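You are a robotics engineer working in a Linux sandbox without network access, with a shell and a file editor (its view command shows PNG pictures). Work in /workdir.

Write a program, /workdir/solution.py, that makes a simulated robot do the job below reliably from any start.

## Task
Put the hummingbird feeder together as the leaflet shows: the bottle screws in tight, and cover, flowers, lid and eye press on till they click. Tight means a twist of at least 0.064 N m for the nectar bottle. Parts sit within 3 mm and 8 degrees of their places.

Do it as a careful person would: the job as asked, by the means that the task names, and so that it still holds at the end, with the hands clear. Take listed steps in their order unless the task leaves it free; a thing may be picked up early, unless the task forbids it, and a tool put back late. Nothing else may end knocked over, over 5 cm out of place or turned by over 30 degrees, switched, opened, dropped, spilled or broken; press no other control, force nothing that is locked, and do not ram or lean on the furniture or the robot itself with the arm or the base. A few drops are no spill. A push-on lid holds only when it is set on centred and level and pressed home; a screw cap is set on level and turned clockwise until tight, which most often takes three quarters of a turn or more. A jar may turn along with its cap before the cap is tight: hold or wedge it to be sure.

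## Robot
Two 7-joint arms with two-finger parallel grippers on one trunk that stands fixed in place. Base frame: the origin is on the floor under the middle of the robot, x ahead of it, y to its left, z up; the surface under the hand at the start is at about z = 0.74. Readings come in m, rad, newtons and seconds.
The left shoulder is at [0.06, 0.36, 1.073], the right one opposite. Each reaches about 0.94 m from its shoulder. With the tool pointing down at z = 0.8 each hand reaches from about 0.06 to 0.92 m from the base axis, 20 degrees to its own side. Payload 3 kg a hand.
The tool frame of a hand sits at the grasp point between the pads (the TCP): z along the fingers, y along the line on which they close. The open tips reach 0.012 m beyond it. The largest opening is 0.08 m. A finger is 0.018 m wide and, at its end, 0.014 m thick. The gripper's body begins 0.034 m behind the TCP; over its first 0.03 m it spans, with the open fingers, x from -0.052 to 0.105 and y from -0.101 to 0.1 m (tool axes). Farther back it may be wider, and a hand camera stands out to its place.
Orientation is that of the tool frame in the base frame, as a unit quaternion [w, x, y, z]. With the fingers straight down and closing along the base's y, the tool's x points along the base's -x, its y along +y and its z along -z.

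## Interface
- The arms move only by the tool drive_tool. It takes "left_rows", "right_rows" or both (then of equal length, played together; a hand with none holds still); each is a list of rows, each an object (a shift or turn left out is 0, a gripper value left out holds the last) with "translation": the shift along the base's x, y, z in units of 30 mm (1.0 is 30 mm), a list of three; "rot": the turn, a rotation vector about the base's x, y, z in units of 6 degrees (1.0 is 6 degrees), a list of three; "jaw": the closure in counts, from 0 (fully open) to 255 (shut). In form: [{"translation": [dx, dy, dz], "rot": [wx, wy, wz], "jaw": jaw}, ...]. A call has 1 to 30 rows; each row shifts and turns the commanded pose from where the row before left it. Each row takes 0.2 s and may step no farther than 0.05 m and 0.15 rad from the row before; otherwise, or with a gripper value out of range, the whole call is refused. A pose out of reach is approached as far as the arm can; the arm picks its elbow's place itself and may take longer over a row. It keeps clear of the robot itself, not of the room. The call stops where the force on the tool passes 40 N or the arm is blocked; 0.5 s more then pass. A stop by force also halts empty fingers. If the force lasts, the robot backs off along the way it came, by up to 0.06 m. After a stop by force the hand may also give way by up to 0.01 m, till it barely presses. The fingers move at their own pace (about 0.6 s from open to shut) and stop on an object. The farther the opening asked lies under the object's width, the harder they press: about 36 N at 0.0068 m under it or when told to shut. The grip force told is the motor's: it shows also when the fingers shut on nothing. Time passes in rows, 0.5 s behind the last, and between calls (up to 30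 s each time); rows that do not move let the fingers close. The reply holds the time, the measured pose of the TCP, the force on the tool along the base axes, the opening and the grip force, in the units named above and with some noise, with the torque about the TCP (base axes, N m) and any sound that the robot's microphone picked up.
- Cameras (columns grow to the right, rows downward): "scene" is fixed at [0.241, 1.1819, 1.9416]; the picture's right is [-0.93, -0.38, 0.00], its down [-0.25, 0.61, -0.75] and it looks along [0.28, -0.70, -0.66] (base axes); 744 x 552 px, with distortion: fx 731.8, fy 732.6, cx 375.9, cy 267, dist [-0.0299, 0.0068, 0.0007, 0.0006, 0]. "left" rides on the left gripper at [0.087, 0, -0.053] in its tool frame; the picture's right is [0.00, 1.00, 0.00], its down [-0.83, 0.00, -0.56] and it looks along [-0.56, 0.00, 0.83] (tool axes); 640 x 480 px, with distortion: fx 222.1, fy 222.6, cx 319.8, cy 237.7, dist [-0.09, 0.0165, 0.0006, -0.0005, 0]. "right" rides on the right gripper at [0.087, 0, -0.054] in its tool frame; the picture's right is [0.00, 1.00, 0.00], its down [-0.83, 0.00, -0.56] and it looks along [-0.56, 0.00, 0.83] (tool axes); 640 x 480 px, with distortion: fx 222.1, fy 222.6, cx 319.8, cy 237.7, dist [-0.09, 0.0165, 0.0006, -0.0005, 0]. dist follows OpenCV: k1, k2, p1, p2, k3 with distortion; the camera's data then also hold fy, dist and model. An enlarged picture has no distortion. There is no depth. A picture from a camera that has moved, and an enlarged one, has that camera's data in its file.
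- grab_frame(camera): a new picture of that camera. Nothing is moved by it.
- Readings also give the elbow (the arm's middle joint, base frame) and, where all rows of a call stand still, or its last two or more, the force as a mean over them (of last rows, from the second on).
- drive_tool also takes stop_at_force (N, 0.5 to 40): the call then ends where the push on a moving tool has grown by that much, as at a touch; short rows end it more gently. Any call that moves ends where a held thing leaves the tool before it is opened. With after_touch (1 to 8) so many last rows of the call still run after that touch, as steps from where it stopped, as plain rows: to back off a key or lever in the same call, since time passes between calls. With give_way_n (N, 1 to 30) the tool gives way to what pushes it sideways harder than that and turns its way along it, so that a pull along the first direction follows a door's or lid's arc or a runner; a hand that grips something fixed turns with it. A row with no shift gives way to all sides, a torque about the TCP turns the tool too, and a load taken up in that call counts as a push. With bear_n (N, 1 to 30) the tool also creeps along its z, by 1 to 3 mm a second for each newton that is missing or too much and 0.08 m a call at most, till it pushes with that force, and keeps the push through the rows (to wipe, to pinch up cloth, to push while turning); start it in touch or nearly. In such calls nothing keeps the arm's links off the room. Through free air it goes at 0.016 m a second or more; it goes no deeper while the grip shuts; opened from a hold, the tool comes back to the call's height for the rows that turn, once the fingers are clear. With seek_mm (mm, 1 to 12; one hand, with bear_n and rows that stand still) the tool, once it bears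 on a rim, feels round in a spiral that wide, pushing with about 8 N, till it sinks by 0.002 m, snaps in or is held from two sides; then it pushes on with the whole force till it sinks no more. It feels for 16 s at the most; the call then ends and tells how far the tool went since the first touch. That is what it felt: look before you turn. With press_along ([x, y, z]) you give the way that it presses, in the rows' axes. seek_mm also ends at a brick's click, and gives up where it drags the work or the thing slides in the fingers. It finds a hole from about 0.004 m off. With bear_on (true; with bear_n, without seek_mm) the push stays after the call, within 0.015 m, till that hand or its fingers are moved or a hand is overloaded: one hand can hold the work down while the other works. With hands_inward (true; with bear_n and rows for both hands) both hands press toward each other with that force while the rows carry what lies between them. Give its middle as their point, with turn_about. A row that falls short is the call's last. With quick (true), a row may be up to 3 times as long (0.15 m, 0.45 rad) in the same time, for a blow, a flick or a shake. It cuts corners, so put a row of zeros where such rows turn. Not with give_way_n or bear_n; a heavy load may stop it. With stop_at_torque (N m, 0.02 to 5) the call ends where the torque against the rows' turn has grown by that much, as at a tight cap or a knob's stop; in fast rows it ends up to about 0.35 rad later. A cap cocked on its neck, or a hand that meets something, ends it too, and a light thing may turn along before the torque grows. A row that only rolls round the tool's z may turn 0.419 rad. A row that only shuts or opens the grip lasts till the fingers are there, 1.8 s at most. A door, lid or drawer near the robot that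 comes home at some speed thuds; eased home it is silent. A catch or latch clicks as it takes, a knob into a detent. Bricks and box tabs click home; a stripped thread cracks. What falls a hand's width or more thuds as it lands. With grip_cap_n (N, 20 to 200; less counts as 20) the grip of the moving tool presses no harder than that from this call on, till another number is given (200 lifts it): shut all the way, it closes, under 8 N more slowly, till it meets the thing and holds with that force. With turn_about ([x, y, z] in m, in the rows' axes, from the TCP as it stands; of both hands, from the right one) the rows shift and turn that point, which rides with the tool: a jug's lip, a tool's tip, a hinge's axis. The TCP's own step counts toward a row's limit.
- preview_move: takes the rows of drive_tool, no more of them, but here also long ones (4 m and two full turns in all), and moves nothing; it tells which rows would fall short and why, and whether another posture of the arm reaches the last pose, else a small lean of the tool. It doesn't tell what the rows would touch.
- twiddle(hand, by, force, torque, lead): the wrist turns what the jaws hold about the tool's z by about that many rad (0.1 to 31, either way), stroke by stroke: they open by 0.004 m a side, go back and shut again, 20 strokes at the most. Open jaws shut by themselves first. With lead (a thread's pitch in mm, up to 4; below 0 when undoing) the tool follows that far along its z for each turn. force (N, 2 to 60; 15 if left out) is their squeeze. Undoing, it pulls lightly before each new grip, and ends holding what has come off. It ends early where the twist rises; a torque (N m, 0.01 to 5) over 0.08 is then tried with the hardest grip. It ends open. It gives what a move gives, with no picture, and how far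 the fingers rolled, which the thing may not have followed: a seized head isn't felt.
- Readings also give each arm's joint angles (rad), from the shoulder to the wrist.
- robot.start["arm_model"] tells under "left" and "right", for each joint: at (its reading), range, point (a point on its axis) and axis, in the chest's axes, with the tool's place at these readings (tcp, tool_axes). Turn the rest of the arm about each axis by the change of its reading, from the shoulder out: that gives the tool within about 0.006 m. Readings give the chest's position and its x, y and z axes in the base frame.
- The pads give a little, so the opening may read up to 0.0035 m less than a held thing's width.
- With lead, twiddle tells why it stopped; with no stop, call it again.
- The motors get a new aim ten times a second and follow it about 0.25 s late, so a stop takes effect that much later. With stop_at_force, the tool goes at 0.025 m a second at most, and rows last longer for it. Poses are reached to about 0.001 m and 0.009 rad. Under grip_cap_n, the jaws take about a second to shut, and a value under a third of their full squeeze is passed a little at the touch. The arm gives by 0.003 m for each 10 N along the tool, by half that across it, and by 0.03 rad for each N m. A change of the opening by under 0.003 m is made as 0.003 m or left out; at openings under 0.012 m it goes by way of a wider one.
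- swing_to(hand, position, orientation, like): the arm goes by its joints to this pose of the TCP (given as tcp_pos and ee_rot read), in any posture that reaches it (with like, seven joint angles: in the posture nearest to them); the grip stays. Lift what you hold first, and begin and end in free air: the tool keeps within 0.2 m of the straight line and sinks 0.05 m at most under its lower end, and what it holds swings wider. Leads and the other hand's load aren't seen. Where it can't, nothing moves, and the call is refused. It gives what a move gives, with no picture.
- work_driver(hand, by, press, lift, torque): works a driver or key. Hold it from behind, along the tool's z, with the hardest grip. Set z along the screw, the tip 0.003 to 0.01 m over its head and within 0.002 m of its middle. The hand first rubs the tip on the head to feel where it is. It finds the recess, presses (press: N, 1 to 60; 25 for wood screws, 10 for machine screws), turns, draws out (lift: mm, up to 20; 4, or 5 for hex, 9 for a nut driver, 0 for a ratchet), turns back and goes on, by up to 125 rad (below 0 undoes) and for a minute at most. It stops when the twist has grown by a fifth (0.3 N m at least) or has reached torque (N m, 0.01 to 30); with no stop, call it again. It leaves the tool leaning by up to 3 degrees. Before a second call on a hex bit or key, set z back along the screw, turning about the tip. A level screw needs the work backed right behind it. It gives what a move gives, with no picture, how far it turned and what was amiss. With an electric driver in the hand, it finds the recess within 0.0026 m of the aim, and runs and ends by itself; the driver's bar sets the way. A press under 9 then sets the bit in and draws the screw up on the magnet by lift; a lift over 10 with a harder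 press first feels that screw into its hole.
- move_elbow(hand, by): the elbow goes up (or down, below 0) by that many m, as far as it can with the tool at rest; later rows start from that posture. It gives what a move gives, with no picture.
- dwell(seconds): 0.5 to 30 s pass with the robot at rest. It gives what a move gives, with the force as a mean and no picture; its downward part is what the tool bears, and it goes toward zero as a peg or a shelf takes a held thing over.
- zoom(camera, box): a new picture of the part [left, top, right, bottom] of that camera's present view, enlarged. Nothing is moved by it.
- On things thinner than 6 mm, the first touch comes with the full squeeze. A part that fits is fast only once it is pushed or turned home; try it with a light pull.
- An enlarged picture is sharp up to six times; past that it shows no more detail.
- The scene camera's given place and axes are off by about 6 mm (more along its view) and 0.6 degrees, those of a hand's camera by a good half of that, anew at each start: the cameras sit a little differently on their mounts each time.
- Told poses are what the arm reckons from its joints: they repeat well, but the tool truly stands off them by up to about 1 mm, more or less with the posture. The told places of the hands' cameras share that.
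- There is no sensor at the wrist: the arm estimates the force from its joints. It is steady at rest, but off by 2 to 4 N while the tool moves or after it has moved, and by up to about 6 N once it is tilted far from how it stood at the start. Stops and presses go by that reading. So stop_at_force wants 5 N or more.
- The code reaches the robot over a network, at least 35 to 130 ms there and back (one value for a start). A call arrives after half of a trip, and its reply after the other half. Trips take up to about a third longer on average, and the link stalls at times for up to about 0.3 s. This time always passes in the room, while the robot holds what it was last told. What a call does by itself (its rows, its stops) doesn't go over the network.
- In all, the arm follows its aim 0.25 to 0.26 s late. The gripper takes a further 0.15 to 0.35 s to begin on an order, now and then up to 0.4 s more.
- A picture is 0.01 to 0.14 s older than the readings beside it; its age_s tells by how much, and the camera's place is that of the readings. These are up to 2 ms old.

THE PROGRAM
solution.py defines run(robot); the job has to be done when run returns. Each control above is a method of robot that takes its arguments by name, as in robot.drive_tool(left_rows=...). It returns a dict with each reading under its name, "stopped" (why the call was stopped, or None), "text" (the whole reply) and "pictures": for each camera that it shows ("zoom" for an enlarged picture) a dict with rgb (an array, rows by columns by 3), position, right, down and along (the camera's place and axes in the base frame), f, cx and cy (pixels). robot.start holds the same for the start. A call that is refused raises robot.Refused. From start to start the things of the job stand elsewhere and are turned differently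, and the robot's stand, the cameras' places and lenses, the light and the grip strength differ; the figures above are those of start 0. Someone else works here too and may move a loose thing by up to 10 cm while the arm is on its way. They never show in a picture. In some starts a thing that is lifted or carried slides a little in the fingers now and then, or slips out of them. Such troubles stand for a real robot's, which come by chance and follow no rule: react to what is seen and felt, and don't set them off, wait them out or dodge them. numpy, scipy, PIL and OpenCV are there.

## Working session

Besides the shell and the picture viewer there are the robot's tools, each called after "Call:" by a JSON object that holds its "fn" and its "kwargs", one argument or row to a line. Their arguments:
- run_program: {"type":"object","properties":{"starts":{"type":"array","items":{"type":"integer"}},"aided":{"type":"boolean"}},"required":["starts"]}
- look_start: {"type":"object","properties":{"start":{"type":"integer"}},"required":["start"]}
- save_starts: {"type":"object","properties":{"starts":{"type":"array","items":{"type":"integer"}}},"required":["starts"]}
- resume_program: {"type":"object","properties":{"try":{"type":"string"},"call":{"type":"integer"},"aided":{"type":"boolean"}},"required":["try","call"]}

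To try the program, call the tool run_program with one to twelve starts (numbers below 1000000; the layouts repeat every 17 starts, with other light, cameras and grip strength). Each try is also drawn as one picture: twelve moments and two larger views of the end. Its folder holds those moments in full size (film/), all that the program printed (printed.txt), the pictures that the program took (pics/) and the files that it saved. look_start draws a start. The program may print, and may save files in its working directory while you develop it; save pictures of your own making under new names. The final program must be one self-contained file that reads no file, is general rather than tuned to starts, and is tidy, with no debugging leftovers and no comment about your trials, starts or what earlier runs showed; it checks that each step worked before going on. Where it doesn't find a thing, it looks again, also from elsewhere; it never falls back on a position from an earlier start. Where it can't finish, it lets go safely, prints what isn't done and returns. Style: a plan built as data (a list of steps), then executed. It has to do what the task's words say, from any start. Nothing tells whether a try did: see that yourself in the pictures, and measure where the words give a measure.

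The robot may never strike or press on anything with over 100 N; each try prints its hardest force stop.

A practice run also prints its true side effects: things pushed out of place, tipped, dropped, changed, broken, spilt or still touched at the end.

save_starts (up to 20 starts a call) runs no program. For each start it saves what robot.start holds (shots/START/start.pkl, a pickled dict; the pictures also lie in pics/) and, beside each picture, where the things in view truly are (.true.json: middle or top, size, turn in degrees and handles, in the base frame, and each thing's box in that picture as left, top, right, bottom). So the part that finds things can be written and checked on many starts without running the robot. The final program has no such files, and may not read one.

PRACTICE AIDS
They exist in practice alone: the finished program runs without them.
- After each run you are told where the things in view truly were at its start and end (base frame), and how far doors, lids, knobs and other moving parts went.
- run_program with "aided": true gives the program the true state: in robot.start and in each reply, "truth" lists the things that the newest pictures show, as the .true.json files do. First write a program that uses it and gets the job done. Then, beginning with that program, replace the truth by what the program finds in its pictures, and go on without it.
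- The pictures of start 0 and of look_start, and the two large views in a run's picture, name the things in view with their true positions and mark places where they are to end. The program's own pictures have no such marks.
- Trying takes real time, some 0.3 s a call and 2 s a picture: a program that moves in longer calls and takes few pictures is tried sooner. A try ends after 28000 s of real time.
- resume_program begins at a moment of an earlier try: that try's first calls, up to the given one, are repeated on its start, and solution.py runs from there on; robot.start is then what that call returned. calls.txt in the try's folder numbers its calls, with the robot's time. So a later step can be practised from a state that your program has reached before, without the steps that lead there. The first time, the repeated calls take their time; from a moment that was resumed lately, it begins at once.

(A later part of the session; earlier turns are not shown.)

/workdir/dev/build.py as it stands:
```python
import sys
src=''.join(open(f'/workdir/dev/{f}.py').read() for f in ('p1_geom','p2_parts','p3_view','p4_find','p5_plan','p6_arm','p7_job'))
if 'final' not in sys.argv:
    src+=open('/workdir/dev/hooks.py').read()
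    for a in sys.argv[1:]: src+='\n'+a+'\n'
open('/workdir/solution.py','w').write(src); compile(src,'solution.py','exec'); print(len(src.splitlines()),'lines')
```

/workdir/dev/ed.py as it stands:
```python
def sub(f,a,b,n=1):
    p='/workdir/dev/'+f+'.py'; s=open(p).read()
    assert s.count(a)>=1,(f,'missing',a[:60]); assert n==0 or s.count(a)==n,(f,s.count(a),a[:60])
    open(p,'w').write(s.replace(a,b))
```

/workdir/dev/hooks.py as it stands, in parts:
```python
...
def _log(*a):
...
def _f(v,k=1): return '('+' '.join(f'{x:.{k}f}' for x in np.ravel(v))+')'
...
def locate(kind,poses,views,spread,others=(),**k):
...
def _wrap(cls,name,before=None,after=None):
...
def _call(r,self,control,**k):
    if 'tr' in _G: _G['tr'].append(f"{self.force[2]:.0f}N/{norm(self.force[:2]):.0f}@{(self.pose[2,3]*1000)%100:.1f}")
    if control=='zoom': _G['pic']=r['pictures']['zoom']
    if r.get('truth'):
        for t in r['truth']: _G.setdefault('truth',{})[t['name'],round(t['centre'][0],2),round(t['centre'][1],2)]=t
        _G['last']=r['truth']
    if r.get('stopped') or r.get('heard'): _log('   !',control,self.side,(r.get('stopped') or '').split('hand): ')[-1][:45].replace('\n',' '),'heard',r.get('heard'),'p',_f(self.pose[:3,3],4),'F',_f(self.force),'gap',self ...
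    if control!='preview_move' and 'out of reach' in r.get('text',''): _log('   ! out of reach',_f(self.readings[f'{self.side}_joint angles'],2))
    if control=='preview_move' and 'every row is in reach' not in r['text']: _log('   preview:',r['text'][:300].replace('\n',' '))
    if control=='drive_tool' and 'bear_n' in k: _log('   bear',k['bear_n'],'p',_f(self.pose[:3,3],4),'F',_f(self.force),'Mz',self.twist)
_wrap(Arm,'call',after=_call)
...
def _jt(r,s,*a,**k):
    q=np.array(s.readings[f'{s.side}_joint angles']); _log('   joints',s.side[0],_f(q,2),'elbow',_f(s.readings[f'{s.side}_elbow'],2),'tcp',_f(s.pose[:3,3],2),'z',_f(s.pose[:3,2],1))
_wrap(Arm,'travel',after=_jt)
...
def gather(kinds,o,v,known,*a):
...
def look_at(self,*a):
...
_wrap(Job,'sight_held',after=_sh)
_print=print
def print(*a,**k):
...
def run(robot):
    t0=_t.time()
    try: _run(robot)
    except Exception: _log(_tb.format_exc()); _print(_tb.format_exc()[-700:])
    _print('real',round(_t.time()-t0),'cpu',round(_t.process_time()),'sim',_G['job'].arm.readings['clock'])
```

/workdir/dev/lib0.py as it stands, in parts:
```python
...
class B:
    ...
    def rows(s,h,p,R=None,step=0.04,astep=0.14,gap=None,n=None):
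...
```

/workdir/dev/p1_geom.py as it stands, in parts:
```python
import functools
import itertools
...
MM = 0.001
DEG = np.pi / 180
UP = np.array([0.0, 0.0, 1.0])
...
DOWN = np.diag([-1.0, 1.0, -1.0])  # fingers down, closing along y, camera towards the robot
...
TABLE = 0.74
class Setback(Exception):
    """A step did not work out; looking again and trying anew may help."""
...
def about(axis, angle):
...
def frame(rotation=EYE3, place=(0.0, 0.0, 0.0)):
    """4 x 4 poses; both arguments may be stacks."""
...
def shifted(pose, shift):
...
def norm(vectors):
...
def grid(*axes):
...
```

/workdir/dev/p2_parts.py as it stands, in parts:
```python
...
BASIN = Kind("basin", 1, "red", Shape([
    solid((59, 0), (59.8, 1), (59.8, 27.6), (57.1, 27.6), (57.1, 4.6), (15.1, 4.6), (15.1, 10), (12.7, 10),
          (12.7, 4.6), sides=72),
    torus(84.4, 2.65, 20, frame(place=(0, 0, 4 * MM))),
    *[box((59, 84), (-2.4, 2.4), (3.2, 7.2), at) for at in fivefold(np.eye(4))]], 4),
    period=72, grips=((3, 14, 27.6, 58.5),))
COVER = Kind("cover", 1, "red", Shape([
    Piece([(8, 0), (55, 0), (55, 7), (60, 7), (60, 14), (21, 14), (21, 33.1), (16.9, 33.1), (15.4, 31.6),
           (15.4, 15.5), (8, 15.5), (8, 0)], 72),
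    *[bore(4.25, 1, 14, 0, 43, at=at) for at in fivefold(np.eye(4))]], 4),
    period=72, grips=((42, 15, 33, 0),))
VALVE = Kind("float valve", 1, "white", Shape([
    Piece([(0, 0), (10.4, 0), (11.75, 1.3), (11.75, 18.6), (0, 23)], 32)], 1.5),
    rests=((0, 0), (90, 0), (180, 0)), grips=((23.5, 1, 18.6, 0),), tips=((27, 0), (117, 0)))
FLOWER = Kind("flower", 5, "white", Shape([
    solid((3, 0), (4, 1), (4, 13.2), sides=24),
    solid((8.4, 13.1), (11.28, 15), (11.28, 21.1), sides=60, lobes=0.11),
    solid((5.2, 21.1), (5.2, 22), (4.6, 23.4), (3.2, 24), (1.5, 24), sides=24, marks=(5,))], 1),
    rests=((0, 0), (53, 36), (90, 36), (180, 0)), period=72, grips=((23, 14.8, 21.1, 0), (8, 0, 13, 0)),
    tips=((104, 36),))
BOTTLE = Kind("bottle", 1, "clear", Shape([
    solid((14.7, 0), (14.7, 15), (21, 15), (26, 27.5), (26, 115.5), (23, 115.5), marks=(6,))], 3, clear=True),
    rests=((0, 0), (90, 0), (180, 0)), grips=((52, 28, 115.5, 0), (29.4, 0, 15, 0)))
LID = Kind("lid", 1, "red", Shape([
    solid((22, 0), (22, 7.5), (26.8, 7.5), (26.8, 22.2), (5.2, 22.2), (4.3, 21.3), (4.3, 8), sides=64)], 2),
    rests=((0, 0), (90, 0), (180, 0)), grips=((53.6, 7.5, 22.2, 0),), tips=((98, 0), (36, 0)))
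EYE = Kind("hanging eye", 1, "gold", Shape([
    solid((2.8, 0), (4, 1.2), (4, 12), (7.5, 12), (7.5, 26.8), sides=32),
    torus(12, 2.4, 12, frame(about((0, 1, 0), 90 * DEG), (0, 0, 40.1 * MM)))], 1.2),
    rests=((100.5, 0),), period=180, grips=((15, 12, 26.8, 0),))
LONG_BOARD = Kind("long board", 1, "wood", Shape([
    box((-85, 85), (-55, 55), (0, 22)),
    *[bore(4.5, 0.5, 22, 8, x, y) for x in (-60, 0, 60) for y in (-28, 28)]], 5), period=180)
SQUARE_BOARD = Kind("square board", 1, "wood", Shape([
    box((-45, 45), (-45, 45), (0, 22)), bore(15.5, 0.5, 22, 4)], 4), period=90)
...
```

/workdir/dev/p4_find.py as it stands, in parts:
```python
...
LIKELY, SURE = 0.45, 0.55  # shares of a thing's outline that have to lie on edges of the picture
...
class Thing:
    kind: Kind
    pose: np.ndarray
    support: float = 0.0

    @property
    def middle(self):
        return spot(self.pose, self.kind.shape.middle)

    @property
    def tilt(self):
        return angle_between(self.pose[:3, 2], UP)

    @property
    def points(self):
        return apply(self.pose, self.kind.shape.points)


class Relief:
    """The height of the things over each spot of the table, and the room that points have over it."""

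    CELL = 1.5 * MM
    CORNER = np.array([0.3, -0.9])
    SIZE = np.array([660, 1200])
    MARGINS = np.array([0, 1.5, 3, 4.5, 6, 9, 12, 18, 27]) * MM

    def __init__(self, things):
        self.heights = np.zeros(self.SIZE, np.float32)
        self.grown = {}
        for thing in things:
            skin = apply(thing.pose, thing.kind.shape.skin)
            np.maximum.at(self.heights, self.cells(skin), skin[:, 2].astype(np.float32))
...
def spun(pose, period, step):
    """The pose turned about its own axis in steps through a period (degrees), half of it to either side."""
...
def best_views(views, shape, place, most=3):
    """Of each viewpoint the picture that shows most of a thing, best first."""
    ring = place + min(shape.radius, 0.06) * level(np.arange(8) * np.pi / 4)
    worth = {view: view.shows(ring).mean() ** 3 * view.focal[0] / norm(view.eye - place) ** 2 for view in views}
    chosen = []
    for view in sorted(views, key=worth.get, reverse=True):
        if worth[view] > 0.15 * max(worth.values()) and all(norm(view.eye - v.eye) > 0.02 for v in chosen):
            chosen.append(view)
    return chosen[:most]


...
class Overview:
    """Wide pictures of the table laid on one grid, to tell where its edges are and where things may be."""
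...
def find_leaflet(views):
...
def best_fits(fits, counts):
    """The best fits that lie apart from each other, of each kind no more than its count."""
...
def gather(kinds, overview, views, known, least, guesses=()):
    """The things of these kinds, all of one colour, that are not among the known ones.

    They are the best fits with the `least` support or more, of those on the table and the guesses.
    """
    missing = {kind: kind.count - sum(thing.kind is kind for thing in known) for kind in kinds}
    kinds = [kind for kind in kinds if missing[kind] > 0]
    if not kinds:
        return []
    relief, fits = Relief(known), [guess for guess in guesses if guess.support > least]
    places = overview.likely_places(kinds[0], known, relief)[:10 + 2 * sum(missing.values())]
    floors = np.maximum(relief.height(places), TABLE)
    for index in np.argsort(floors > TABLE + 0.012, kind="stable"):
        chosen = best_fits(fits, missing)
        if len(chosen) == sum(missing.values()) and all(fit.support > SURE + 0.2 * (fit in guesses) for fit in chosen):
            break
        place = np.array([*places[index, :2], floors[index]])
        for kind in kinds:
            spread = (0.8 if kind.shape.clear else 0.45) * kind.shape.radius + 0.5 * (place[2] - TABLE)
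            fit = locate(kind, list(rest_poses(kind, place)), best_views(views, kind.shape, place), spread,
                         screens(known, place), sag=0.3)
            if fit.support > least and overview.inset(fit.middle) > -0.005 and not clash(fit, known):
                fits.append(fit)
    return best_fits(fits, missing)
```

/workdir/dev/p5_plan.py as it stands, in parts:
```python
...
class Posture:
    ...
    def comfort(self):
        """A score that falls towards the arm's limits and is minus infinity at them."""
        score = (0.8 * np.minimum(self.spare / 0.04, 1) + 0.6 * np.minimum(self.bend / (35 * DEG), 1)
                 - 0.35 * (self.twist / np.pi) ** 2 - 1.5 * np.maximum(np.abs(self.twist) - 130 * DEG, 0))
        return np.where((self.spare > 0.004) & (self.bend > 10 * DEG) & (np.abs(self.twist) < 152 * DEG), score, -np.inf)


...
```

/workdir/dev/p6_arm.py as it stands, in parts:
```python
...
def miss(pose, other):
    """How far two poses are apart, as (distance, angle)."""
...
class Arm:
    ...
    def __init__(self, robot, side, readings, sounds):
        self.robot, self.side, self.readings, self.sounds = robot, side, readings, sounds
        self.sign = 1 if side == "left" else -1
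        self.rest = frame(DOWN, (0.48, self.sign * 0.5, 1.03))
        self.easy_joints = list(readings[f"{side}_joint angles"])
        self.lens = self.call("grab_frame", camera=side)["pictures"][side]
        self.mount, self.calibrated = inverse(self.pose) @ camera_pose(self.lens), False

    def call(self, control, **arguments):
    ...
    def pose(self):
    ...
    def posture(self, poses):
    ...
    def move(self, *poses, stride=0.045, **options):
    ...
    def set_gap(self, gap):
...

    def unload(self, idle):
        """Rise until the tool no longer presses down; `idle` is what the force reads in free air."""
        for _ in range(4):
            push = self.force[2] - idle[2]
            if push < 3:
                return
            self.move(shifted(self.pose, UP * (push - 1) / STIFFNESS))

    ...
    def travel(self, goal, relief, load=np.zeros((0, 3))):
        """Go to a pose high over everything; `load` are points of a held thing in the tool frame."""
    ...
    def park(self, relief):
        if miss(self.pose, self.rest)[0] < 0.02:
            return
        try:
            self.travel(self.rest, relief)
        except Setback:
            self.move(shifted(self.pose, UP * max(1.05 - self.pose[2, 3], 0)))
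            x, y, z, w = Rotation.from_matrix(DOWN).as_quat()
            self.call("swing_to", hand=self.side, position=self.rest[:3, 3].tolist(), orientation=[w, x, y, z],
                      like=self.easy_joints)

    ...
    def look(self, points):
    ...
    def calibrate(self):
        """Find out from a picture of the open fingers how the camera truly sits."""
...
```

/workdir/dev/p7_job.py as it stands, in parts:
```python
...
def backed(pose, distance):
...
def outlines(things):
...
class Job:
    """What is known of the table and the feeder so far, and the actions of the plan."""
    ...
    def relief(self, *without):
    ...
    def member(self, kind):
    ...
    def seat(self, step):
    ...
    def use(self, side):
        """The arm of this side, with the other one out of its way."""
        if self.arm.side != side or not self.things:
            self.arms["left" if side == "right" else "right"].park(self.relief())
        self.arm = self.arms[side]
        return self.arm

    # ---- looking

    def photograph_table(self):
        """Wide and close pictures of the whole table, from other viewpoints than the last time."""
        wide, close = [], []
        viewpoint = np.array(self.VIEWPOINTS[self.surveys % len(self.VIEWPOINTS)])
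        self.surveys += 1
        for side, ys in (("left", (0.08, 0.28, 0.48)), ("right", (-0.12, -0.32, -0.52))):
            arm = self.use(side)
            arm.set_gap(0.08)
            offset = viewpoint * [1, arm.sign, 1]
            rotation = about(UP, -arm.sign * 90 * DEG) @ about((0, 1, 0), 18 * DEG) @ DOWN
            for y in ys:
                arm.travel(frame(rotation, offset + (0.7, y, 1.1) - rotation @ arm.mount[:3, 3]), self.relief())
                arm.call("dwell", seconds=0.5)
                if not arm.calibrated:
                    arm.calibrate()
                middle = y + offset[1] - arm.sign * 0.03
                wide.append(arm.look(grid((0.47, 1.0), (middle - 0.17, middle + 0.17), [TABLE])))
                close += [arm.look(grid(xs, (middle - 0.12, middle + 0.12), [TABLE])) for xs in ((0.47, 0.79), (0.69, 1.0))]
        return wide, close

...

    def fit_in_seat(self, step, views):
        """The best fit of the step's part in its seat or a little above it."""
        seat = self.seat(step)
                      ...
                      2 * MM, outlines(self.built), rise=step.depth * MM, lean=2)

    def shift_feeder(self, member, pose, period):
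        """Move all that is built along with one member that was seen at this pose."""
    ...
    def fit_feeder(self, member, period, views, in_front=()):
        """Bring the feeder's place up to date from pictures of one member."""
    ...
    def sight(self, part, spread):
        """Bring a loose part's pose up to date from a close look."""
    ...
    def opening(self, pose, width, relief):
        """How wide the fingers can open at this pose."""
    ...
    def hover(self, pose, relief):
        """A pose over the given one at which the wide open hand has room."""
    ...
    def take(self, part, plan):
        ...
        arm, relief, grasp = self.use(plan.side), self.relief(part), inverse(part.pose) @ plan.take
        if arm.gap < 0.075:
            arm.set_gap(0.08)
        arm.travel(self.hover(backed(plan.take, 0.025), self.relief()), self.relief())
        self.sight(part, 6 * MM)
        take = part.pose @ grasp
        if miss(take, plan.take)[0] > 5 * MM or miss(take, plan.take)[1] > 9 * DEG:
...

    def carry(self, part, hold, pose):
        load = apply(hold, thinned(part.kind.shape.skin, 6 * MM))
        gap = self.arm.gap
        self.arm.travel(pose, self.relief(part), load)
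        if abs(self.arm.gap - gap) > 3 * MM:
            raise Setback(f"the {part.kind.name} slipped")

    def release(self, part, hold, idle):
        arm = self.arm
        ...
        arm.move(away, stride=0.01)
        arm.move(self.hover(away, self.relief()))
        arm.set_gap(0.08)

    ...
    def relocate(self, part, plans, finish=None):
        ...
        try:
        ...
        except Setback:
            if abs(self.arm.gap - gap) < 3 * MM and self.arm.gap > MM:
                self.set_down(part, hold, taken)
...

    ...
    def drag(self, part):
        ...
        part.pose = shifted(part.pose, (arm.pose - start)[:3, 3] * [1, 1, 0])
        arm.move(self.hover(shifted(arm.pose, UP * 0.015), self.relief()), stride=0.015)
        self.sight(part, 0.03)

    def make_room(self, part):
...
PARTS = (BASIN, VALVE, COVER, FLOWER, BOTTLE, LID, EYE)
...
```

View /tmp/a.png

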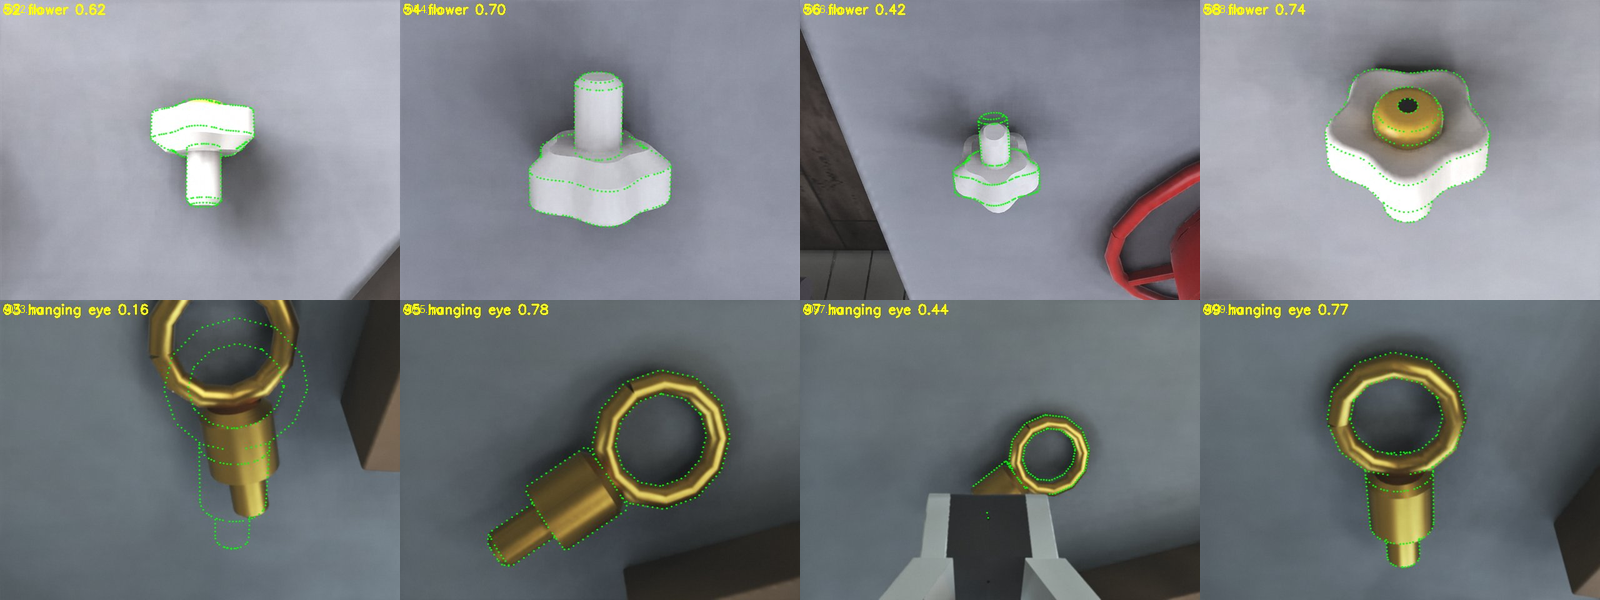

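```bash
cd /workdir/dev; cat > e2.py <<'E'
from ed import sub
sub('p4_find','if worth[view] > 0.15 * max','if worth[view] >= 0.15 * max')
sub('p4_find','''    CORNER = np.array([0.3, -0.9])
    SIZE = np.array([660, 1200])''','''    CORNER = np.array([0.39, -0.75])
    SIZE = np.array([560, 1000])''')
sub('p4_find','''                fits.append(fit)
    return best_fits(fits, missing)''','''                fits.append(fit)
    for view in views:
        view.cache.clear()
    return best_fits(fits, missing)''')
sub('p5_plan','''        score = (0.8 * np.minimum(self.spare / 0.04, 1)''','''        spare = self.spare - 0.012 * norm(self.lean)  # a leaning tool needs more of it for small corrections
        score = (np.minimum(spare / 0.04, 1)''')
sub('p5_plan','np.where((self.spare > 0.004) &','np.where((spare > 0.004) &')
sub('p6_arm','''        self.rest = frame(DOWN, (0.48, self.sign * 0.5, 1.03))''','''        self.rest = frame(about(UP, -self.sign * 90 * DEG) @ DOWN, (0.66, self.sign * 0.53, 1.04))''')
sub('p6_arm','''    @property
    def twist(self):
        return self.readings[f"{self.side}_ft_torque"][2]
''','''    @property
    def wound_up(self):
        """Whether the shoulder has come round backwards, where it soon meets its limit."""
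        swivel, lift = self.readings[f"{self.side}_joint angles"][:2]
        return abs(swivel) > 1.5 and lift < 0.7
''')
sub('p6_arm','''        if miss(self.pose, self.rest)[0] < 0.02:
            return
        try:
            self.travel(self.rest, relief)
        except Setback:
            self.move(shifted(self.pose, UP * max(1.05 - self.pose[2, 3], 0)))
            x, y, z, w = Rotation.from_matrix(DOWN).as_quat()
''','''        """Go to the arm's place of rest, and stand there in an easy posture."""
        if miss(self.pose, self.rest)[0] > 0.02:
            with contextlib.suppress(Setback):
                self.travel(self.rest, relief)
        if miss(self.pose, self.rest)[0] > 0.02 or self.wound_up:
            self.move(shifted(self.pose, UP * max(1.05 - self.pose[2, 3], 0)))
            x, y, z, w = Rotation.from_matrix(self.rest[:3, :3]).as_quat()
''')
sub('p1_geom','import functools','import contextlib\nimport functools')
sub('p7_job','''        self.arm = self.arms[side]
        return self.arm
''','''        self.arm = self.arms[side]
        if self.arm.wound_up:
            self.arm.park(self.relief())
        return self.arm
''')
s=open('p7_job.py').read()
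a=s.index('    def photograph_table'); b=s.index('    def fit_in_seat')
s=s[:a]+'''    def look_down_from(self, side, place):
        """Hold the camera of one open hand at a place high over the table."""
        arm = self.use(side)
        arm.open_wide()
        rotation = about(UP, -arm.sign * 90 * DEG) @ about((0, 1, 0), 18 * DEG) @ DOWN
        arm.travel(frame(rotation, place - rotation @ arm.mount[:3, 3]), self.relief())
        arm.call("dwell", seconds=0.5)
        if not arm.calibrated:
            arm.calibrate()
        return arm

    def photograph_table(self):
        """Wide and close pictures of the whole table, from other viewpoints than the last time."""
        wide, close = [], []
        dx, dy, dz = self.VIEWPOINTS[self.surveys % len(self.VIEWPOINTS)]
        self.surveys += 1
        for side, sign, ys in (("left", 1, (0.08, 0.28, 0.48)), ("right", -1, (-0.12, -0.32, -0.52))):
            for y in ys:
                arm = self.look_down_from(side, (0.7 + dx, y + sign * dy, 1.1 + dz))
                middle = y + sign * (dy - 0.03)
                wide.append(arm.look(grid((0.47, 1.0), (middle - 0.17, middle + 0.17), [TABLE])))
                close += [arm.look(grid(xs, (middle - 0.12, middle + 0.12), [TABLE]))
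                          for xs in ((0.47, 0.79), (0.69, 1.0))]
        return wide, close

    def photograph_feeder(self, step):
        """Close pictures of the feeder and of the seat that is to be filled next."""
        x, y, _ = self.built[0].middle
        side, sign = ("left", 1) if y > 0.03 else ("right", -1)
        arm = self.look_down_from(side, (np.clip(x, 0.64, 0.72), y + sign * 0.06, 1.1))
        return [arm.look_at(thing.points, 12 * MM) for thing in (self.built[0], Thing(step.kind, self.seat(step)))]

    def find_feeder(self, views, known, least):
        """The basin and all that is built on it, brought up to date; nothing if it is not to be seen."""
        if not self.built:
            return gather([BASIN], self.overview, views, known, least)
        basin = self.built[0]
        unmoved = locate(BASIN, spun(basin.pose, BASIN.period, 6), best_views(views, BASIN.shape, basin.middle),
                         9 * MM, outlines(self.built[1:]), sag=0.3)
        for found in gather([BASIN], self.overview, views, known, least, [unmoved]):
            moved = norm(found.middle - basin.middle) > 5 * MM
            self.shift_feeder(basin, found.pose, BASIN.period)
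            if moved and any(thing.kind is FLOWER for thing in self.built):
                cover = self.member(COVER)
                self.fit_feeder(cover, 360, best_views(views, COVER.shape, cover.middle))
            return self.built
        return []

    def survey(self, step):
        """Find everything on the table anew, looking from elsewhere too if something is missing."""
        wide, views = [], []
        for least in (LIKELY, LIKELY - 0.04, LIKELY - 0.08):
            more_wide, close = self.photograph_table()
            wide, views = wide + more_wide, views + more_wide + close
            self.overview = Overview(wide)
            known = [find_leaflet(wide)]
            known += self.find_feeder(views, known, least)
            if len(known) == 1:
                continue
            if self.built:
                views += self.photograph_feeder(step)
            for kinds in ([COVER], [LONG_BOARD], [SQUARE_BOARD], [LID], [EYE], [BOTTLE], [FLOWER, VALVE]):
                seated = [self.fit_in_seat(step, views)] if self.built and step.kind in kinds else []
                known += gather(kinds, self.overview, views, known, least, seated)
            self.things = known
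            if all(sum(thing.kind is kind for thing in known) == kind.count for kind in PARTS):
                return

'''+s[b:]
s=s.replace('''        if arm.gap < 0.075:
            arm.set_gap(0.08)
''','''        arm.open_wide()
''').replace('''        arm.move(self.hover(away, self.relief()))
        arm.set_gap(0.08)''','''        arm.move(self.hover(away, self.relief()))
        arm.open_wide()''').replace('''stride=0.015)
        self.sight(part, 0.03)''','''stride=0.015)
        arm.open_wide()
        self.sight(part, 0.03)''').replace('''        arm.travel(self.hover(backed(plan.take, 0.025), self.relief()), self.relief())
        self.sight(part, 6 * MM)
        start =''','''        arm.open_wide()
        arm.travel(self.hover(backed(plan.take, 0.025), self.relief()), self.relief())
        self.sight(part, 6 * MM)
        start =''').replace('''        gap = self.arm.gap
        self.arm.travel(pose, self.relief(part), load)
        if abs(self.arm.gap - gap) > 3 * MM:
            raise Setback(f"the {part.kind.name} slipped")''','''        gap = self.arm.gap
        try:
            self.arm.travel(pose, self.relief(part), load)
        finally:
            if not self.arm.holds(gap):
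                raise Setback(f"the {part.kind.name} slipped out of the fingers")''').replace('''            if abs(self.arm.gap - gap) < 3 * MM and self.arm.gap > MM:''','''            if self.arm.holds(gap):''')
open('p7_job.py','w').write(s)
sub('p6_arm','''    def unload(self, idle):''','''    def open_wide(self):
        if self.gap < 0.075:
            self.set_gap(0.08)

    def holds(self, gap):
        """Whether the fingers still hold what they had at this opening."""
        return abs(self.gap - gap) < 3 * MM and self.gap > MM

    def unload(self, idle):''')
h=open('hooks.py').read()
h=h.replace(",'Mz',self.twist)",")").replace("    if control=='drive_tool' and 'bear_n' in k: _log('   bear',k['bear_n'],'p',_f(self.pose[:3,3],4),'F',_f(self.force))\n","")
h=h.replace("q=np.array(s.readings[f'{s.side}_joint angles']); _log(","q=np.array(s.readings[f'{s.side}_joint angles']); (abs(q[0])>1.2 or q[1]<0.1) and _log(")
h=h.replace("_print=print","""DROPS={}
_carry=Job.carry
def carry(self,part,hold,pose):
    name=part.kind.name.split()[-1]; arm=self.arm
    if DROPS.get(name,0)>0 and miss(arm.pose,pose)[0]>0.08:
        DROPS[name]-=1; rng=np.random.default_rng(int(arm.readings['clock']*10))
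        def drive(rows,**o):
            del arm.drive
            k=int(rng.integers(3,max(4,min(len(rows)-2,14)))); rows=[dict(r) for r in rows[:k+3]]
            rows[k]['jaw']=int(np.clip(255*(1-(arm.gap+.012)/.08),0,255)); arm.drive(rows); _log('   DEV DROP',name,_f(arm.pose[:3,3],3))
            arm.call('dwell',seconds=0.5); return False
        arm.drive=drive
    return _carry(self,part,hold,pose)
Job.carry=carry
_wrap(Arm,'call',after=lambda r,s,c,**k: c=='swing_to' and _log('   SWING',s.side,_f(s.readings[f'{s.side}_joint angles'],2)))
_print=print""")
h=h.replace("_print('real',round(_t.time()-t0),","import resource; _print('MB',resource.getrusage(0).ru_maxrss//1024,'real',round(_t.time()-t0),")
open('hooks.py','w').write(h)
E
python e2.py; python build.py "DROPS.update(valve=1,cover=1,flower=1,bottle=1,lid=1,eye=1)"; (python g5.py 0 1 2 3 4 5 6 7 8 > /tmp/o1 2>&1 & python g5.py 9 10 11 12 13 14 15 16 > /tmp/o2 2>&1; wait); cat /tmp/o1 /tmp/o2
```

```text
1970 lines
L0 ba>0@0.59,0.13r9.9(9,9) va co fl fl flr6.5(36,36) fl flr5.5(-18,72) bor8.5(27,-63) li eyDRAGr6.2(-0,-0) ey^5r6.0(-20,81) 28s
L1 bo>90r9.3(18,18) ba>0@0.70,0.08r9.9(9,9) va co fl fl fl fl flr7.7(33,-18) bor8.5(27,-63) li ey^5r6.7(-19,81) 22s
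L2 ba>0@0.59,0.17r9.9(9,9) va co fl fl flr6.4(36,36) fl FAIL press flower 5 into the cover: no drag 16s
L3 ba>0@0.68,-0.03r9.9(9,9) va co fl fl fl fl fl boDRAGr2.5(40,40) bor7.9(-28,63) li ey^5l5.6(-19,81) 28s
L4 ba>0@0.58,0.14l10.0(9,9) va co fl fl fl fl fl bo>90l8.7(-18,-0) bor7.7(-20,72) li ey^5r5.9(19,-81) 25s
L5 ba>0@0.68,0.15l9.9(0,0) va co fl fl fl fl fl>104l8.4(54,-22) fl>53r9.1(-0,37) flr7.9(35,-18) bor8.2(27,-63) li ey>101r9.7(8,7) ey^8l6.8(38,-63) 35s
L6 ba>0@0.59,0.22l9.8(9,9) va co fl fl fl fl fl bor8.3(27,-63) li ey^5r5.8(-19,81) 27s
L7 va co fl fl fll5.6(36,36) fl fll6.9(-19,36) bol8.1(27,-63) li ey>101l9.0(16,16) ey^8l6.9(28,-72) 23s
L8 ba>0@0.68,0.06r9.7(27,27) va co fl fl fl fl fl>104r8.7(-27,49) fl>53r8.9(9,46) fll7.6(26,-27) bor8.9(45,-45) li ey^8r5.0(-14,90) 34s
L9 ba>0@0.73,0.43l9.6(-9,-9) va co fl fl fl fl fl>0r9.6(9,9) fl bol8.3(28,-63) li ey>101l9.5(-7,-7) ey^8l6.7(38,-63) 37s
L10 ba>0@0.68,0.04r9.9(9,9) va co fl fl fl fl fl bor4.9(-20,81) li ey^5r4.7(-19,81) 25s
L11 ba>0@0.67,-0.02r9.9(9,9) va co fl fl fl fl fl>104r8.2(54,-22) fl>53l9.3(-9,28) flr7.9(35,-18) bo>90r7.2(18,-0) bol8.9(-27,63) li ey>101r9.8(2,1) ey^8r6.2(29,-72) 33s
L12 ba>0@0.66,-0.30l7.7(36,36) va>0l9.9(9,9) va co fl fl fl fl fl>104r8.3(-27,49) fl>53r9.3(-0,37) flr7.4(35,-18) bor8.4(36,-54) lil8.0(36,36) ey^8l4.9(46,-54) 39s
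L13 va co fl fl fl fl fl>0r9.5(18,18) fl boDRAGl2.3(40,40) bo>90l7.1(28,9) bol8.6(-27,63) li ey>101l9.5(11,10) ey^8l7.1(47,-54) 34s
L14 ba>0@0.65,-0.02r9.9(9,9) va co fl fl fl fl fl bor8.4(27,-63) li ey^8r6.0(28,-72) 25s
L15 va co fl fll7.2(27,27) fl fl fl bor8.3(27,-63) li ey^8r5.3(19,-81) 24s
L16 var7.5(27,27) co fl fl fl fll7.6(-9,45) fl bo>90l9.5(18,18) bol8.8(-27,63) li ey>101r9.6(-0,1) ey^8r6.7(38,-63) 22s
```

```bash
cd /workdir/dev; python - <<'E'
from ed import sub
sub('p5_plan','''        score = (np.minimum(spare / 0.04, 1)''','''        score = (np.minimum(spare / 0.04, 1) + 80 * np.minimum(spare - 0.004, 0)''')
sub('p5_plan','np.where((spare > 0.004) &','np.where((self.spare > 0.004) &')
E
python build.py "DROPS.update(valve=1,cover=1,flower=1,bottle=1,lid=1,eye=1)"; (python g5.py 2 3 > /tmp/o1 2>&1 & python g5.py 13 10 > /tmp/o2 2>&1; wait); cat /tmp/o1 /tmp/o2; rm -rf /workdir/runs/0{0,1}*/pics /workdir/runs/02[0-8]*/pics
```

```text
1970 lines
L2 ba>0@0.59,0.17r9.9(9,9) va co fl fl flr6.4(36,36) fl flr5.0(36,36) bor8.9(45,-45) li ey^8r6.7(37,-63) 25s
L3 ba>0@0.68,-0.03r9.9(9,9) va co fl fl fl fl fl bor6.6(-36,54) li ey^5l5.6(-19,81) 25s
L13 va co fl fl fl fl flr6.4(36,36) bo>90l6.8(-27,-0) bor8.8(54,-36) li ey^5r4.0(20,-81) 31s
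L10 ba>0@0.68,0.04r9.9(9,9) va co fl fl fl fl fl bor4.9(-20,81) li ey^5r4.7(-19,81) 22s
```

Call:
{"fn": "run_program", "kwargs": {
  "starts": [53,54,57,60,62,63],
  "aided": true
}}

```text
start 53: the program ran to its end; ended at 993 s after 686 calls; force stops 0; side effects: none; picture: runs/029_start53/film.png
truly, at the start (base frame, m): feeder basin middle [0.74, -0.01, 0.754], turned -90.0 degrees; float valve middle [0.618, 0.049, 0.751], turned -102.0 degrees; feeder cover middle [0.83, 0.191, 0.757], turned -83.0 degrees; feeder flower middle [0.704, 0.158, 0.752], turned 93.0 degrees; feeder flower middle [0.552, -0.259, 0.752], turned -56.0 degrees; feeder flower middle [0.569, -0.356, 0.752], turned -100.0 degrees; feeder flower middle [0.898, -0.065, 0.752], turned -48.0 degrees; feeder flower middle [0.916, -0.207, 0.752], turned -75.0 degrees; nectar bottle middle [0.553, -0.164, 0.766], turned -101.0 degrees; bottle lid middle [0.674, 0.354, 0.751], turned 24.0 degrees; hanging eye middle [0.583, -0.019, 0.747], turned 47.0 degrees; parts board middle [0.67, -0.255, 0.751], turned -90.0 degrees; parts board middle [0.82, -0.225, 0.751], turned -90.0 degrees
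truly, at the end (base frame, m): feeder basin middle [0.589, 0.168, 0.754], turned -80.0 degrees; float valve middle [0.589, 0.168, 0.755], turned -67.0 degrees; feeder cover middle [0.657, 0.184, 0.775], turned -35.0 degrees; feeder flower middle [0.958, 0.014, 0.752], turned 105.0 degrees; feeder flower middle [0.552, -0.259, 0.752], turned -56.0 degrees; feeder flower middle [0.569, -0.356, 0.752], turned -100.0 degrees; feeder flower middle [0.898, -0.065, 0.752], turned -48.0 degrees; feeder flower middle [0.916, -0.207, 0.752], turned -75.0 degrees; nectar bottle middle [0.553, -0.164, 0.766], turned -101.0 degrees; bottle lid middle [0.674, 0.354, 0.751], turned 24.0 degrees; hanging eye middle [0.583, -0.019, 0.747], turned 47.0 degrees; parts board middle [0.67, -0.255, 0.751], turned -90.0 degrees; parts board middle [0.82, -0.225, 0.751], turned -90.0 degrees
[90] setback: the float valve slipped out of the fingers
[180] setback: the cover slipped out of the fingers
[328] setback: no cover is to be seen
[481] setback: no cover is to be seen
[664] setback: the cover is not where it was
[811] setback: no cover is to be seen
[971] setback: no cover is to be seen
[971] NOT done: press the cover onto the basin
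[971] NOT done: press flower 1 into the cover
[971] NOT done: press flower 2 into the cover
[971] NOT done: press flower 3 into the cover
[971] NOT done: press flower 4 into the cover
[971] NOT done: press flower 5 into the cover
[971] NOT done: screw the bottle in tight
[971] NOT done: press the lid onto the bottle
[971] NOT done: press the eye into the lid
MB 551 real 1406 cpu 361 sim 993.2

start 54: the program ran to its end; ended at 1074 s after 686 calls; force stops 0; side effects: none; picture: runs/029_start54/film.png
truly, at the start (base frame, m): feeder basin middle [0.772, 0.007, 0.754], turned -66.0 degrees; float valve middle [0.646, 0.228, 0.751], turned -15.0 degrees; feeder cover middle [0.799, 0.26, 0.757], turned 134.0 degrees; feeder flower middle [0.592, -0.3, 0.752], turned -144.0 degrees; feeder flower middle [0.56, -0.1, 0.752], turned 129.0 degrees; feeder flower middle [0.757, -0.416, 0.752], turned 38.0 degrees; feeder flower middle [0.559, -0.018, 0.752], turned 155.0 degrees; feeder flower middle [0.635, -0.163, 0.752], turned 179.0 degrees; nectar bottle middle [0.909, -0.24, 0.766], turned 65.0 degrees; bottle lid middle [0.579, 0.106, 0.751], turned -142.0 degrees; hanging eye middle [0.596, -0.226, 0.747], turned 98.0 degrees; parts board middle [0.693, -0.279, 0.751], turned -93.0 degrees; parts board middle [0.82, -0.225, 0.751], turned -90.0 degrees
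truly, at the end (base frame, m): feeder basin middle [0.679, -0.036, 0.754], turned -85.0 degrees; float valve middle [0.68, -0.036, 0.755], turned -61.0 degrees; feeder cover middle [0.707, 0.024, 0.775], turned 136.0 degrees; feeder flower middle [0.592, -0.3, 0.752], turned -144.0 degrees; feeder flower middle [0.56, -0.1, 0.752], turned 129.0 degrees; feeder flower middle [0.757, -0.416, 0.752], turned 38.0 degrees; feeder flower middle [0.559, -0.018, 0.752], turned 155.0 degrees; feeder flower middle [0.635, -0.163, 0.752], turned 179.0 degrees; nectar bottle middle [0.909, -0.24, 0.766], turned 65.0 degrees; bottle lid middle [0.579, 0.106, 0.751], turned -142.0 degrees; hanging eye middle [0.596, -0.226, 0.747], turned 98.0 degrees; parts board middle [0.693, -0.279, 0.751], turned -93.0 degrees
[94] setback: the float valve slipped out of the fingers
[192] setback: the cover slipped out of the fingers
[344] setback: no cover is to be seen
[516] setback: no cover is to be seen
[694] setback: no cover is to be seen
[874] setback: no cover is to be seen
[1052] setback: no cover is to be seen
[1052] NOT done: press the cover onto the basin
[1052] NOT done: press flower 1 into the cover
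[1052] NOT done: press flower 2 into the cover
[1052] NOT done: press flower 3 into the cover
[1052] NOT done: press flower 4 into the cover
[1052] NOT done: press flower 5 into the cover
[1052] NOT done: screw the bottle in tight
[1052] NOT done: press the lid onto the bottle
[1052] NOT done: press the eye into the lid
MB 598 real 1435 cpu 354 sim 1074.1

start 57: the program ran to its end; ended at 1009 s after 688 calls; force stops 1, the hardest at 40 N; side effects: none; picture: runs/029_start57/film.png
truly, at the start (base frame, m): feeder basin middle [0.825, 0.103, 0.754], turned 94.0 degrees; float valve middle [0.549, 0.096, 0.751], turned -175.0 degrees; feeder cover middle [0.844, 0.309, 0.757], turned -178.0 degrees; feeder flower middle [0.631, 0.035, 0.752], turned -147.0 degrees; feeder flower middle [0.68, -0.005, 0.752], turned -5.0 degrees; feeder flower middle [0.578, -0.13, 0.752], turned 106.0 degrees; feeder flower middle [0.591, 0.098, 0.752], turned 170.0 degrees; feeder flower middle [0.646, -0.291, 0.752], turned -21.0 degrees; nectar bottle middle [0.817, -0.27, 0.766], turned -5.0 degrees; bottle lid middle [0.716, 0.359, 0.751], turned 120.0 degrees; hanging eye middle [0.6, -0.025, 0.747], turned 131.0 degrees; parts board middle [0.67, -0.155, 0.751], turned -90.0 degrees; parts board middle [0.82, -0.125, 0.751], turned -90.0 degrees
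truly, at the end (base frame, m): feeder basin middle [0.591, 0.222, 0.754], turned -39.0 degrees; float valve middle [0.592, 0.222, 0.755], turned -30.0 degrees; feeder cover middle [0.666, 0.248, 0.774], turned -132.0 degrees; feeder flower middle [0.631, 0.035, 0.752], turned -147.0 degrees; feeder flower middle [0.68, -0.005, 0.752], turned -5.0 degrees; feeder flower middle [0.578, -0.13, 0.752], turned 106.0 degrees; feeder flower middle [0.591, 0.098, 0.752], turned 170.0 degrees; feeder flower middle [0.646, -0.291, 0.752], turned -21.0 degrees; nectar bottle middle [0.817, -0.27, 0.766], turned -5.0 degrees; bottle lid middle [0.716, 0.359, 0.751], turned 120.0 degrees; hanging eye middle [0.6, -0.025, 0.747], turned 131.0 degrees
[88] setback: the float valve slipped out of the fingers
[184] setback: the cover slipped out of the fingers
[328] setback: no cover is to be seen
[487] setback: no cover is to be seen
[653] setback: no cover is to be seen
[819] setback: no cover is to be seen
[1003] setback: the cover is not where it was
[1003] NOT done: press the cover onto the basin
[1003] NOT done: press flower 1 into the cover
[1003] NOT done: press flower 2 into the cover
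[1003] NOT done: press flower 3 into the cover
[1003] NOT done: press flower 4 into the cover
[1003] NOT done: press flower 5 into the cover
[1003] NOT done: screw the bottle in tight
[1003] NOT done: press the lid onto the bottle
[1003] NOT done: press the eye into the lid
MB 559 real 1392 cpu 357 sim 1009.2

start 60: the program ran to its end; ended at 1355 s after 917 calls; force stops 0; side effects: none; picture: runs/029_start60/film.png
truly, at the start (base frame, m): feeder basin middle [0.833, 0.069, 0.754], turned 163.0 degrees; float valve middle [0.667, 0.04, 0.751], turned 99.0 degrees; feeder cover middle [0.846, 0.3, 0.757], turned 144.0 degrees; feeder flower middle [0.553, -0.103, 0.752], turned -27.0 degrees; feeder flower middle [0.638, 0.229, 0.752], turned -114.0 degrees; feeder flower middle [0.569, 0.116, 0.752], turned 148.0 degrees; feeder flower middle [0.755, -0.254, 0.752], turned 44.0 degrees; feeder flower middle [0.652, 0.115, 0.752], turned -106.0 degrees; nectar bottle middle [0.563, -0.003, 0.766], turned 12.0 degrees; bottle lid middle [0.666, 0.296, 0.751], turned -96.0 degrees; hanging eye middle [0.572, -0.231, 0.747], turned 42.0 degrees; parts board middle [0.67, -0.155, 0.751], turned -90.0 degrees; parts board middle [0.82, -0.125, 0.751], turned -90.0 degrees
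truly, at the end (base frame, m): feeder basin middle [0.728, 0.421, 0.754], turned 83.0 degrees; float valve middle [0.728, 0.42, 0.755], turned -168.0 degrees; feeder cover middle [0.787, 0.355, 0.773], turned -178.0 degrees; feeder flower middle [0.553, -0.103, 0.752], turned -27.0 degrees; feeder flower middle [0.638, 0.229, 0.752], turned -114.0 degrees; feeder flower middle [0.569, 0.116, 0.752], turned 148.0 degrees; feeder flower middle [0.755, -0.254, 0.752], turned 44.0 degrees; feeder flower middle [0.652, 0.115, 0.752], turned -106.0 degrees; nectar bottle middle [0.563, -0.003, 0.766], turned 12.0 degrees; bottle lid middle [0.665, 0.296, 0.752], turned -96.0 degrees; hanging eye middle [0.572, -0.231, 0.747], turned 42.0 degrees
[94] setback: the float valve slipped out of the fingers
[242] setback: the float valve does not go in
[427] setback: the cover slipped out of the fingers
[575] setback: no cover is to be seen
[787] setback: the cover did not click
[934] setback: no cover is to be seen
[1154] setback: the cover did not click
[1349] setback: the cover did not click
[1349] NOT done: press the cover onto the basin
[1349] NOT done: press flower 1 into the cover
[1349] NOT done: press flower 2 into the cover
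[1349] NOT done: press flower 3 into the cover
[1349] NOT done: press flower 4 into the cover
[1349] NOT done: press flower 5 into the cover
[1349] NOT done: screw the bottle in tight
[1349] NOT done: press the lid onto the bottle
[1349] NOT done: press the eye into the lid
MB 585 real 1787 cpu 430 sim 1354.8

start 62: the program ran to its end; ended at 1198 s after 756 calls; force stops 0; side effects: none; picture: runs/029_start62/film.png
truly, at the start (base frame, m): feeder basin middle [0.772, 0.008, 0.754], turned 24.0 degrees; float valve middle [0.575, -0.156, 0.751], turned 57.0 degrees; feeder cover middle [0.79, 0.222, 0.757], turned 13.0 degrees; feeder flower middle [0.55, -0.246, 0.752], turned 153.0 degrees; feeder flower middle [0.571, 0.047, 0.752], turned -51.0 degrees; feeder flower middle [0.762, -0.282, 0.752], turned -152.0 degrees; feeder flower middle [0.669, -0.422, 0.752], turned 52.0 degrees; feeder flower middle [0.877, -0.331, 0.752], turned -94.0 degrees; nectar bottle middle [0.911, -0.215, 0.766], turned -96.0 degrees; bottle lid middle [0.586, 0.198, 0.751], turned -125.0 degrees; hanging eye middle [0.812, -0.362, 0.747], turned 106.0 degrees; parts board middle [0.677, -0.244, 0.751], turned -101.0 degrees; parts board middle [0.82, -0.225, 0.751], turned -90.0 degrees
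truly, at the end (base frame, m): feeder basin middle [0.667, -0.033, 0.754], turned 30.0 degrees; float valve middle [0.667, -0.033, 0.755], turned 67.0 degrees; feeder cover middle [0.697, 0.031, 0.775], turned 21.0 degrees; feeder flower middle [0.55, -0.246, 0.752], turned 153.0 degrees; feeder flower middle [0.589, 0.026, 0.75], turned -83.0 degrees; feeder flower middle [0.762, -0.282, 0.752], turned -152.0 degrees; feeder flower middle [0.669, -0.422, 0.752], turned 52.0 degrees; feeder flower middle [0.877, -0.331, 0.752], turned -94.0 degrees; nectar bottle middle [0.911, -0.215, 0.766], turned -96.0 degrees; bottle lid middle [0.586, 0.198, 0.751], turned -125.0 degrees; hanging eye middle [0.812, -0.362, 0.747], turned 106.0 degrees; parts board middle [0.677, -0.244, 0.751], turned -101.0 degrees; parts board middle [0.82, -0.225, 0.751], turned -90.0 degrees
[49] setback: the basin is not where it was
[144] setback: the float valve slipped out of the fingers
[299] setback: the cover slipped out of the fingers
[452] setback: no cover is to be seen
[630] setback: no cover is to be seen
[816] setback: no cover is to be seen
[994] setback: no cover is to be seen
[1176] setback: no cover is to be seen
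[1176] NOT done: press the cover onto the basin
[1176] NOT done: press flower 1 into the cover
[1176] NOT done: press flower 2 into the cover
[1176] NOT done: press flower 3 into the cover
[1176] NOT done: press flower 4 into the cover
[1176] NOT done: press flower 5 into the cover
[1176] NOT done: screw the bottle in tight
[1176] NOT done: press the lid onto the bottle
[1176] NOT done: press the eye into the lid
MB 575 real 1615 cpu 402 sim 1197.7

start 63: the program ran to its end; ended at 1312 s after 765 calls; force stops 0; side effects: none; picture: runs/029_start63/film.png
truly, at the start (base frame, m): feeder basin middle [0.838, 0.201, 0.754], turned 58.0 degrees; float valve middle [0.828, 0.405, 0.751], turned 21.0 degrees; feeder cover middle [0.632, 0.239, 0.757], turned 173.0 degrees; feeder flower middle [0.605, -0.041, 0.752], turned 27.0 degrees; feeder flower middle [0.685, 0.096, 0.752], turned -146.0 degrees; feeder flower middle [0.714, -0.194, 0.752], turned -167.0 degrees; feeder flower middle [0.614, 0.046, 0.752], turned -163.0 degrees; feeder flower middle [0.651, -0.18, 0.752], turned 146.0 degrees; nectar bottle middle [0.908, -0.184, 0.766], turned -13.0 degrees; bottle lid middle [0.692, 0.449, 0.751], turned -73.0 degrees; hanging eye middle [0.802, 0.057, 0.747], turned -163.0 degrees; parts board middle [0.72, -0.055, 0.751], turned -90.0 degrees; parts board middle [0.87, -0.025, 0.751], turned -90.0 degrees
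truly, at the end (base frame, m): 
[65] setback: the basin is not where it was
[159] setback: the float valve slipped out of the fingers
[289] setback: the cover slipped out of the fingers
[384] setback: the cover did not click
[604] setback: the cover is not where it was
[842] setback: the cover did not click
[1081] setback: the cover did not click
[1303] setback: the cover is not where it was
[1303] NOT done: press the cover onto the basin
[1303] NOT done: press flower 1 into the cover
[1303] NOT done: press flower 2 into the cover
[1303] NOT done: press flower 3 into the cover
[1303] NOT done: press flower 4 into the cover
[1303] NOT done: press flower 5 into the cover
[1303] NOT done: screw the bottle in tight
[1303] NOT done: press the lid onto the bottle
[1303] NOT done: press the eye into the lid
MB 993 real 2310 cpu 1009 sim 1311.8
```

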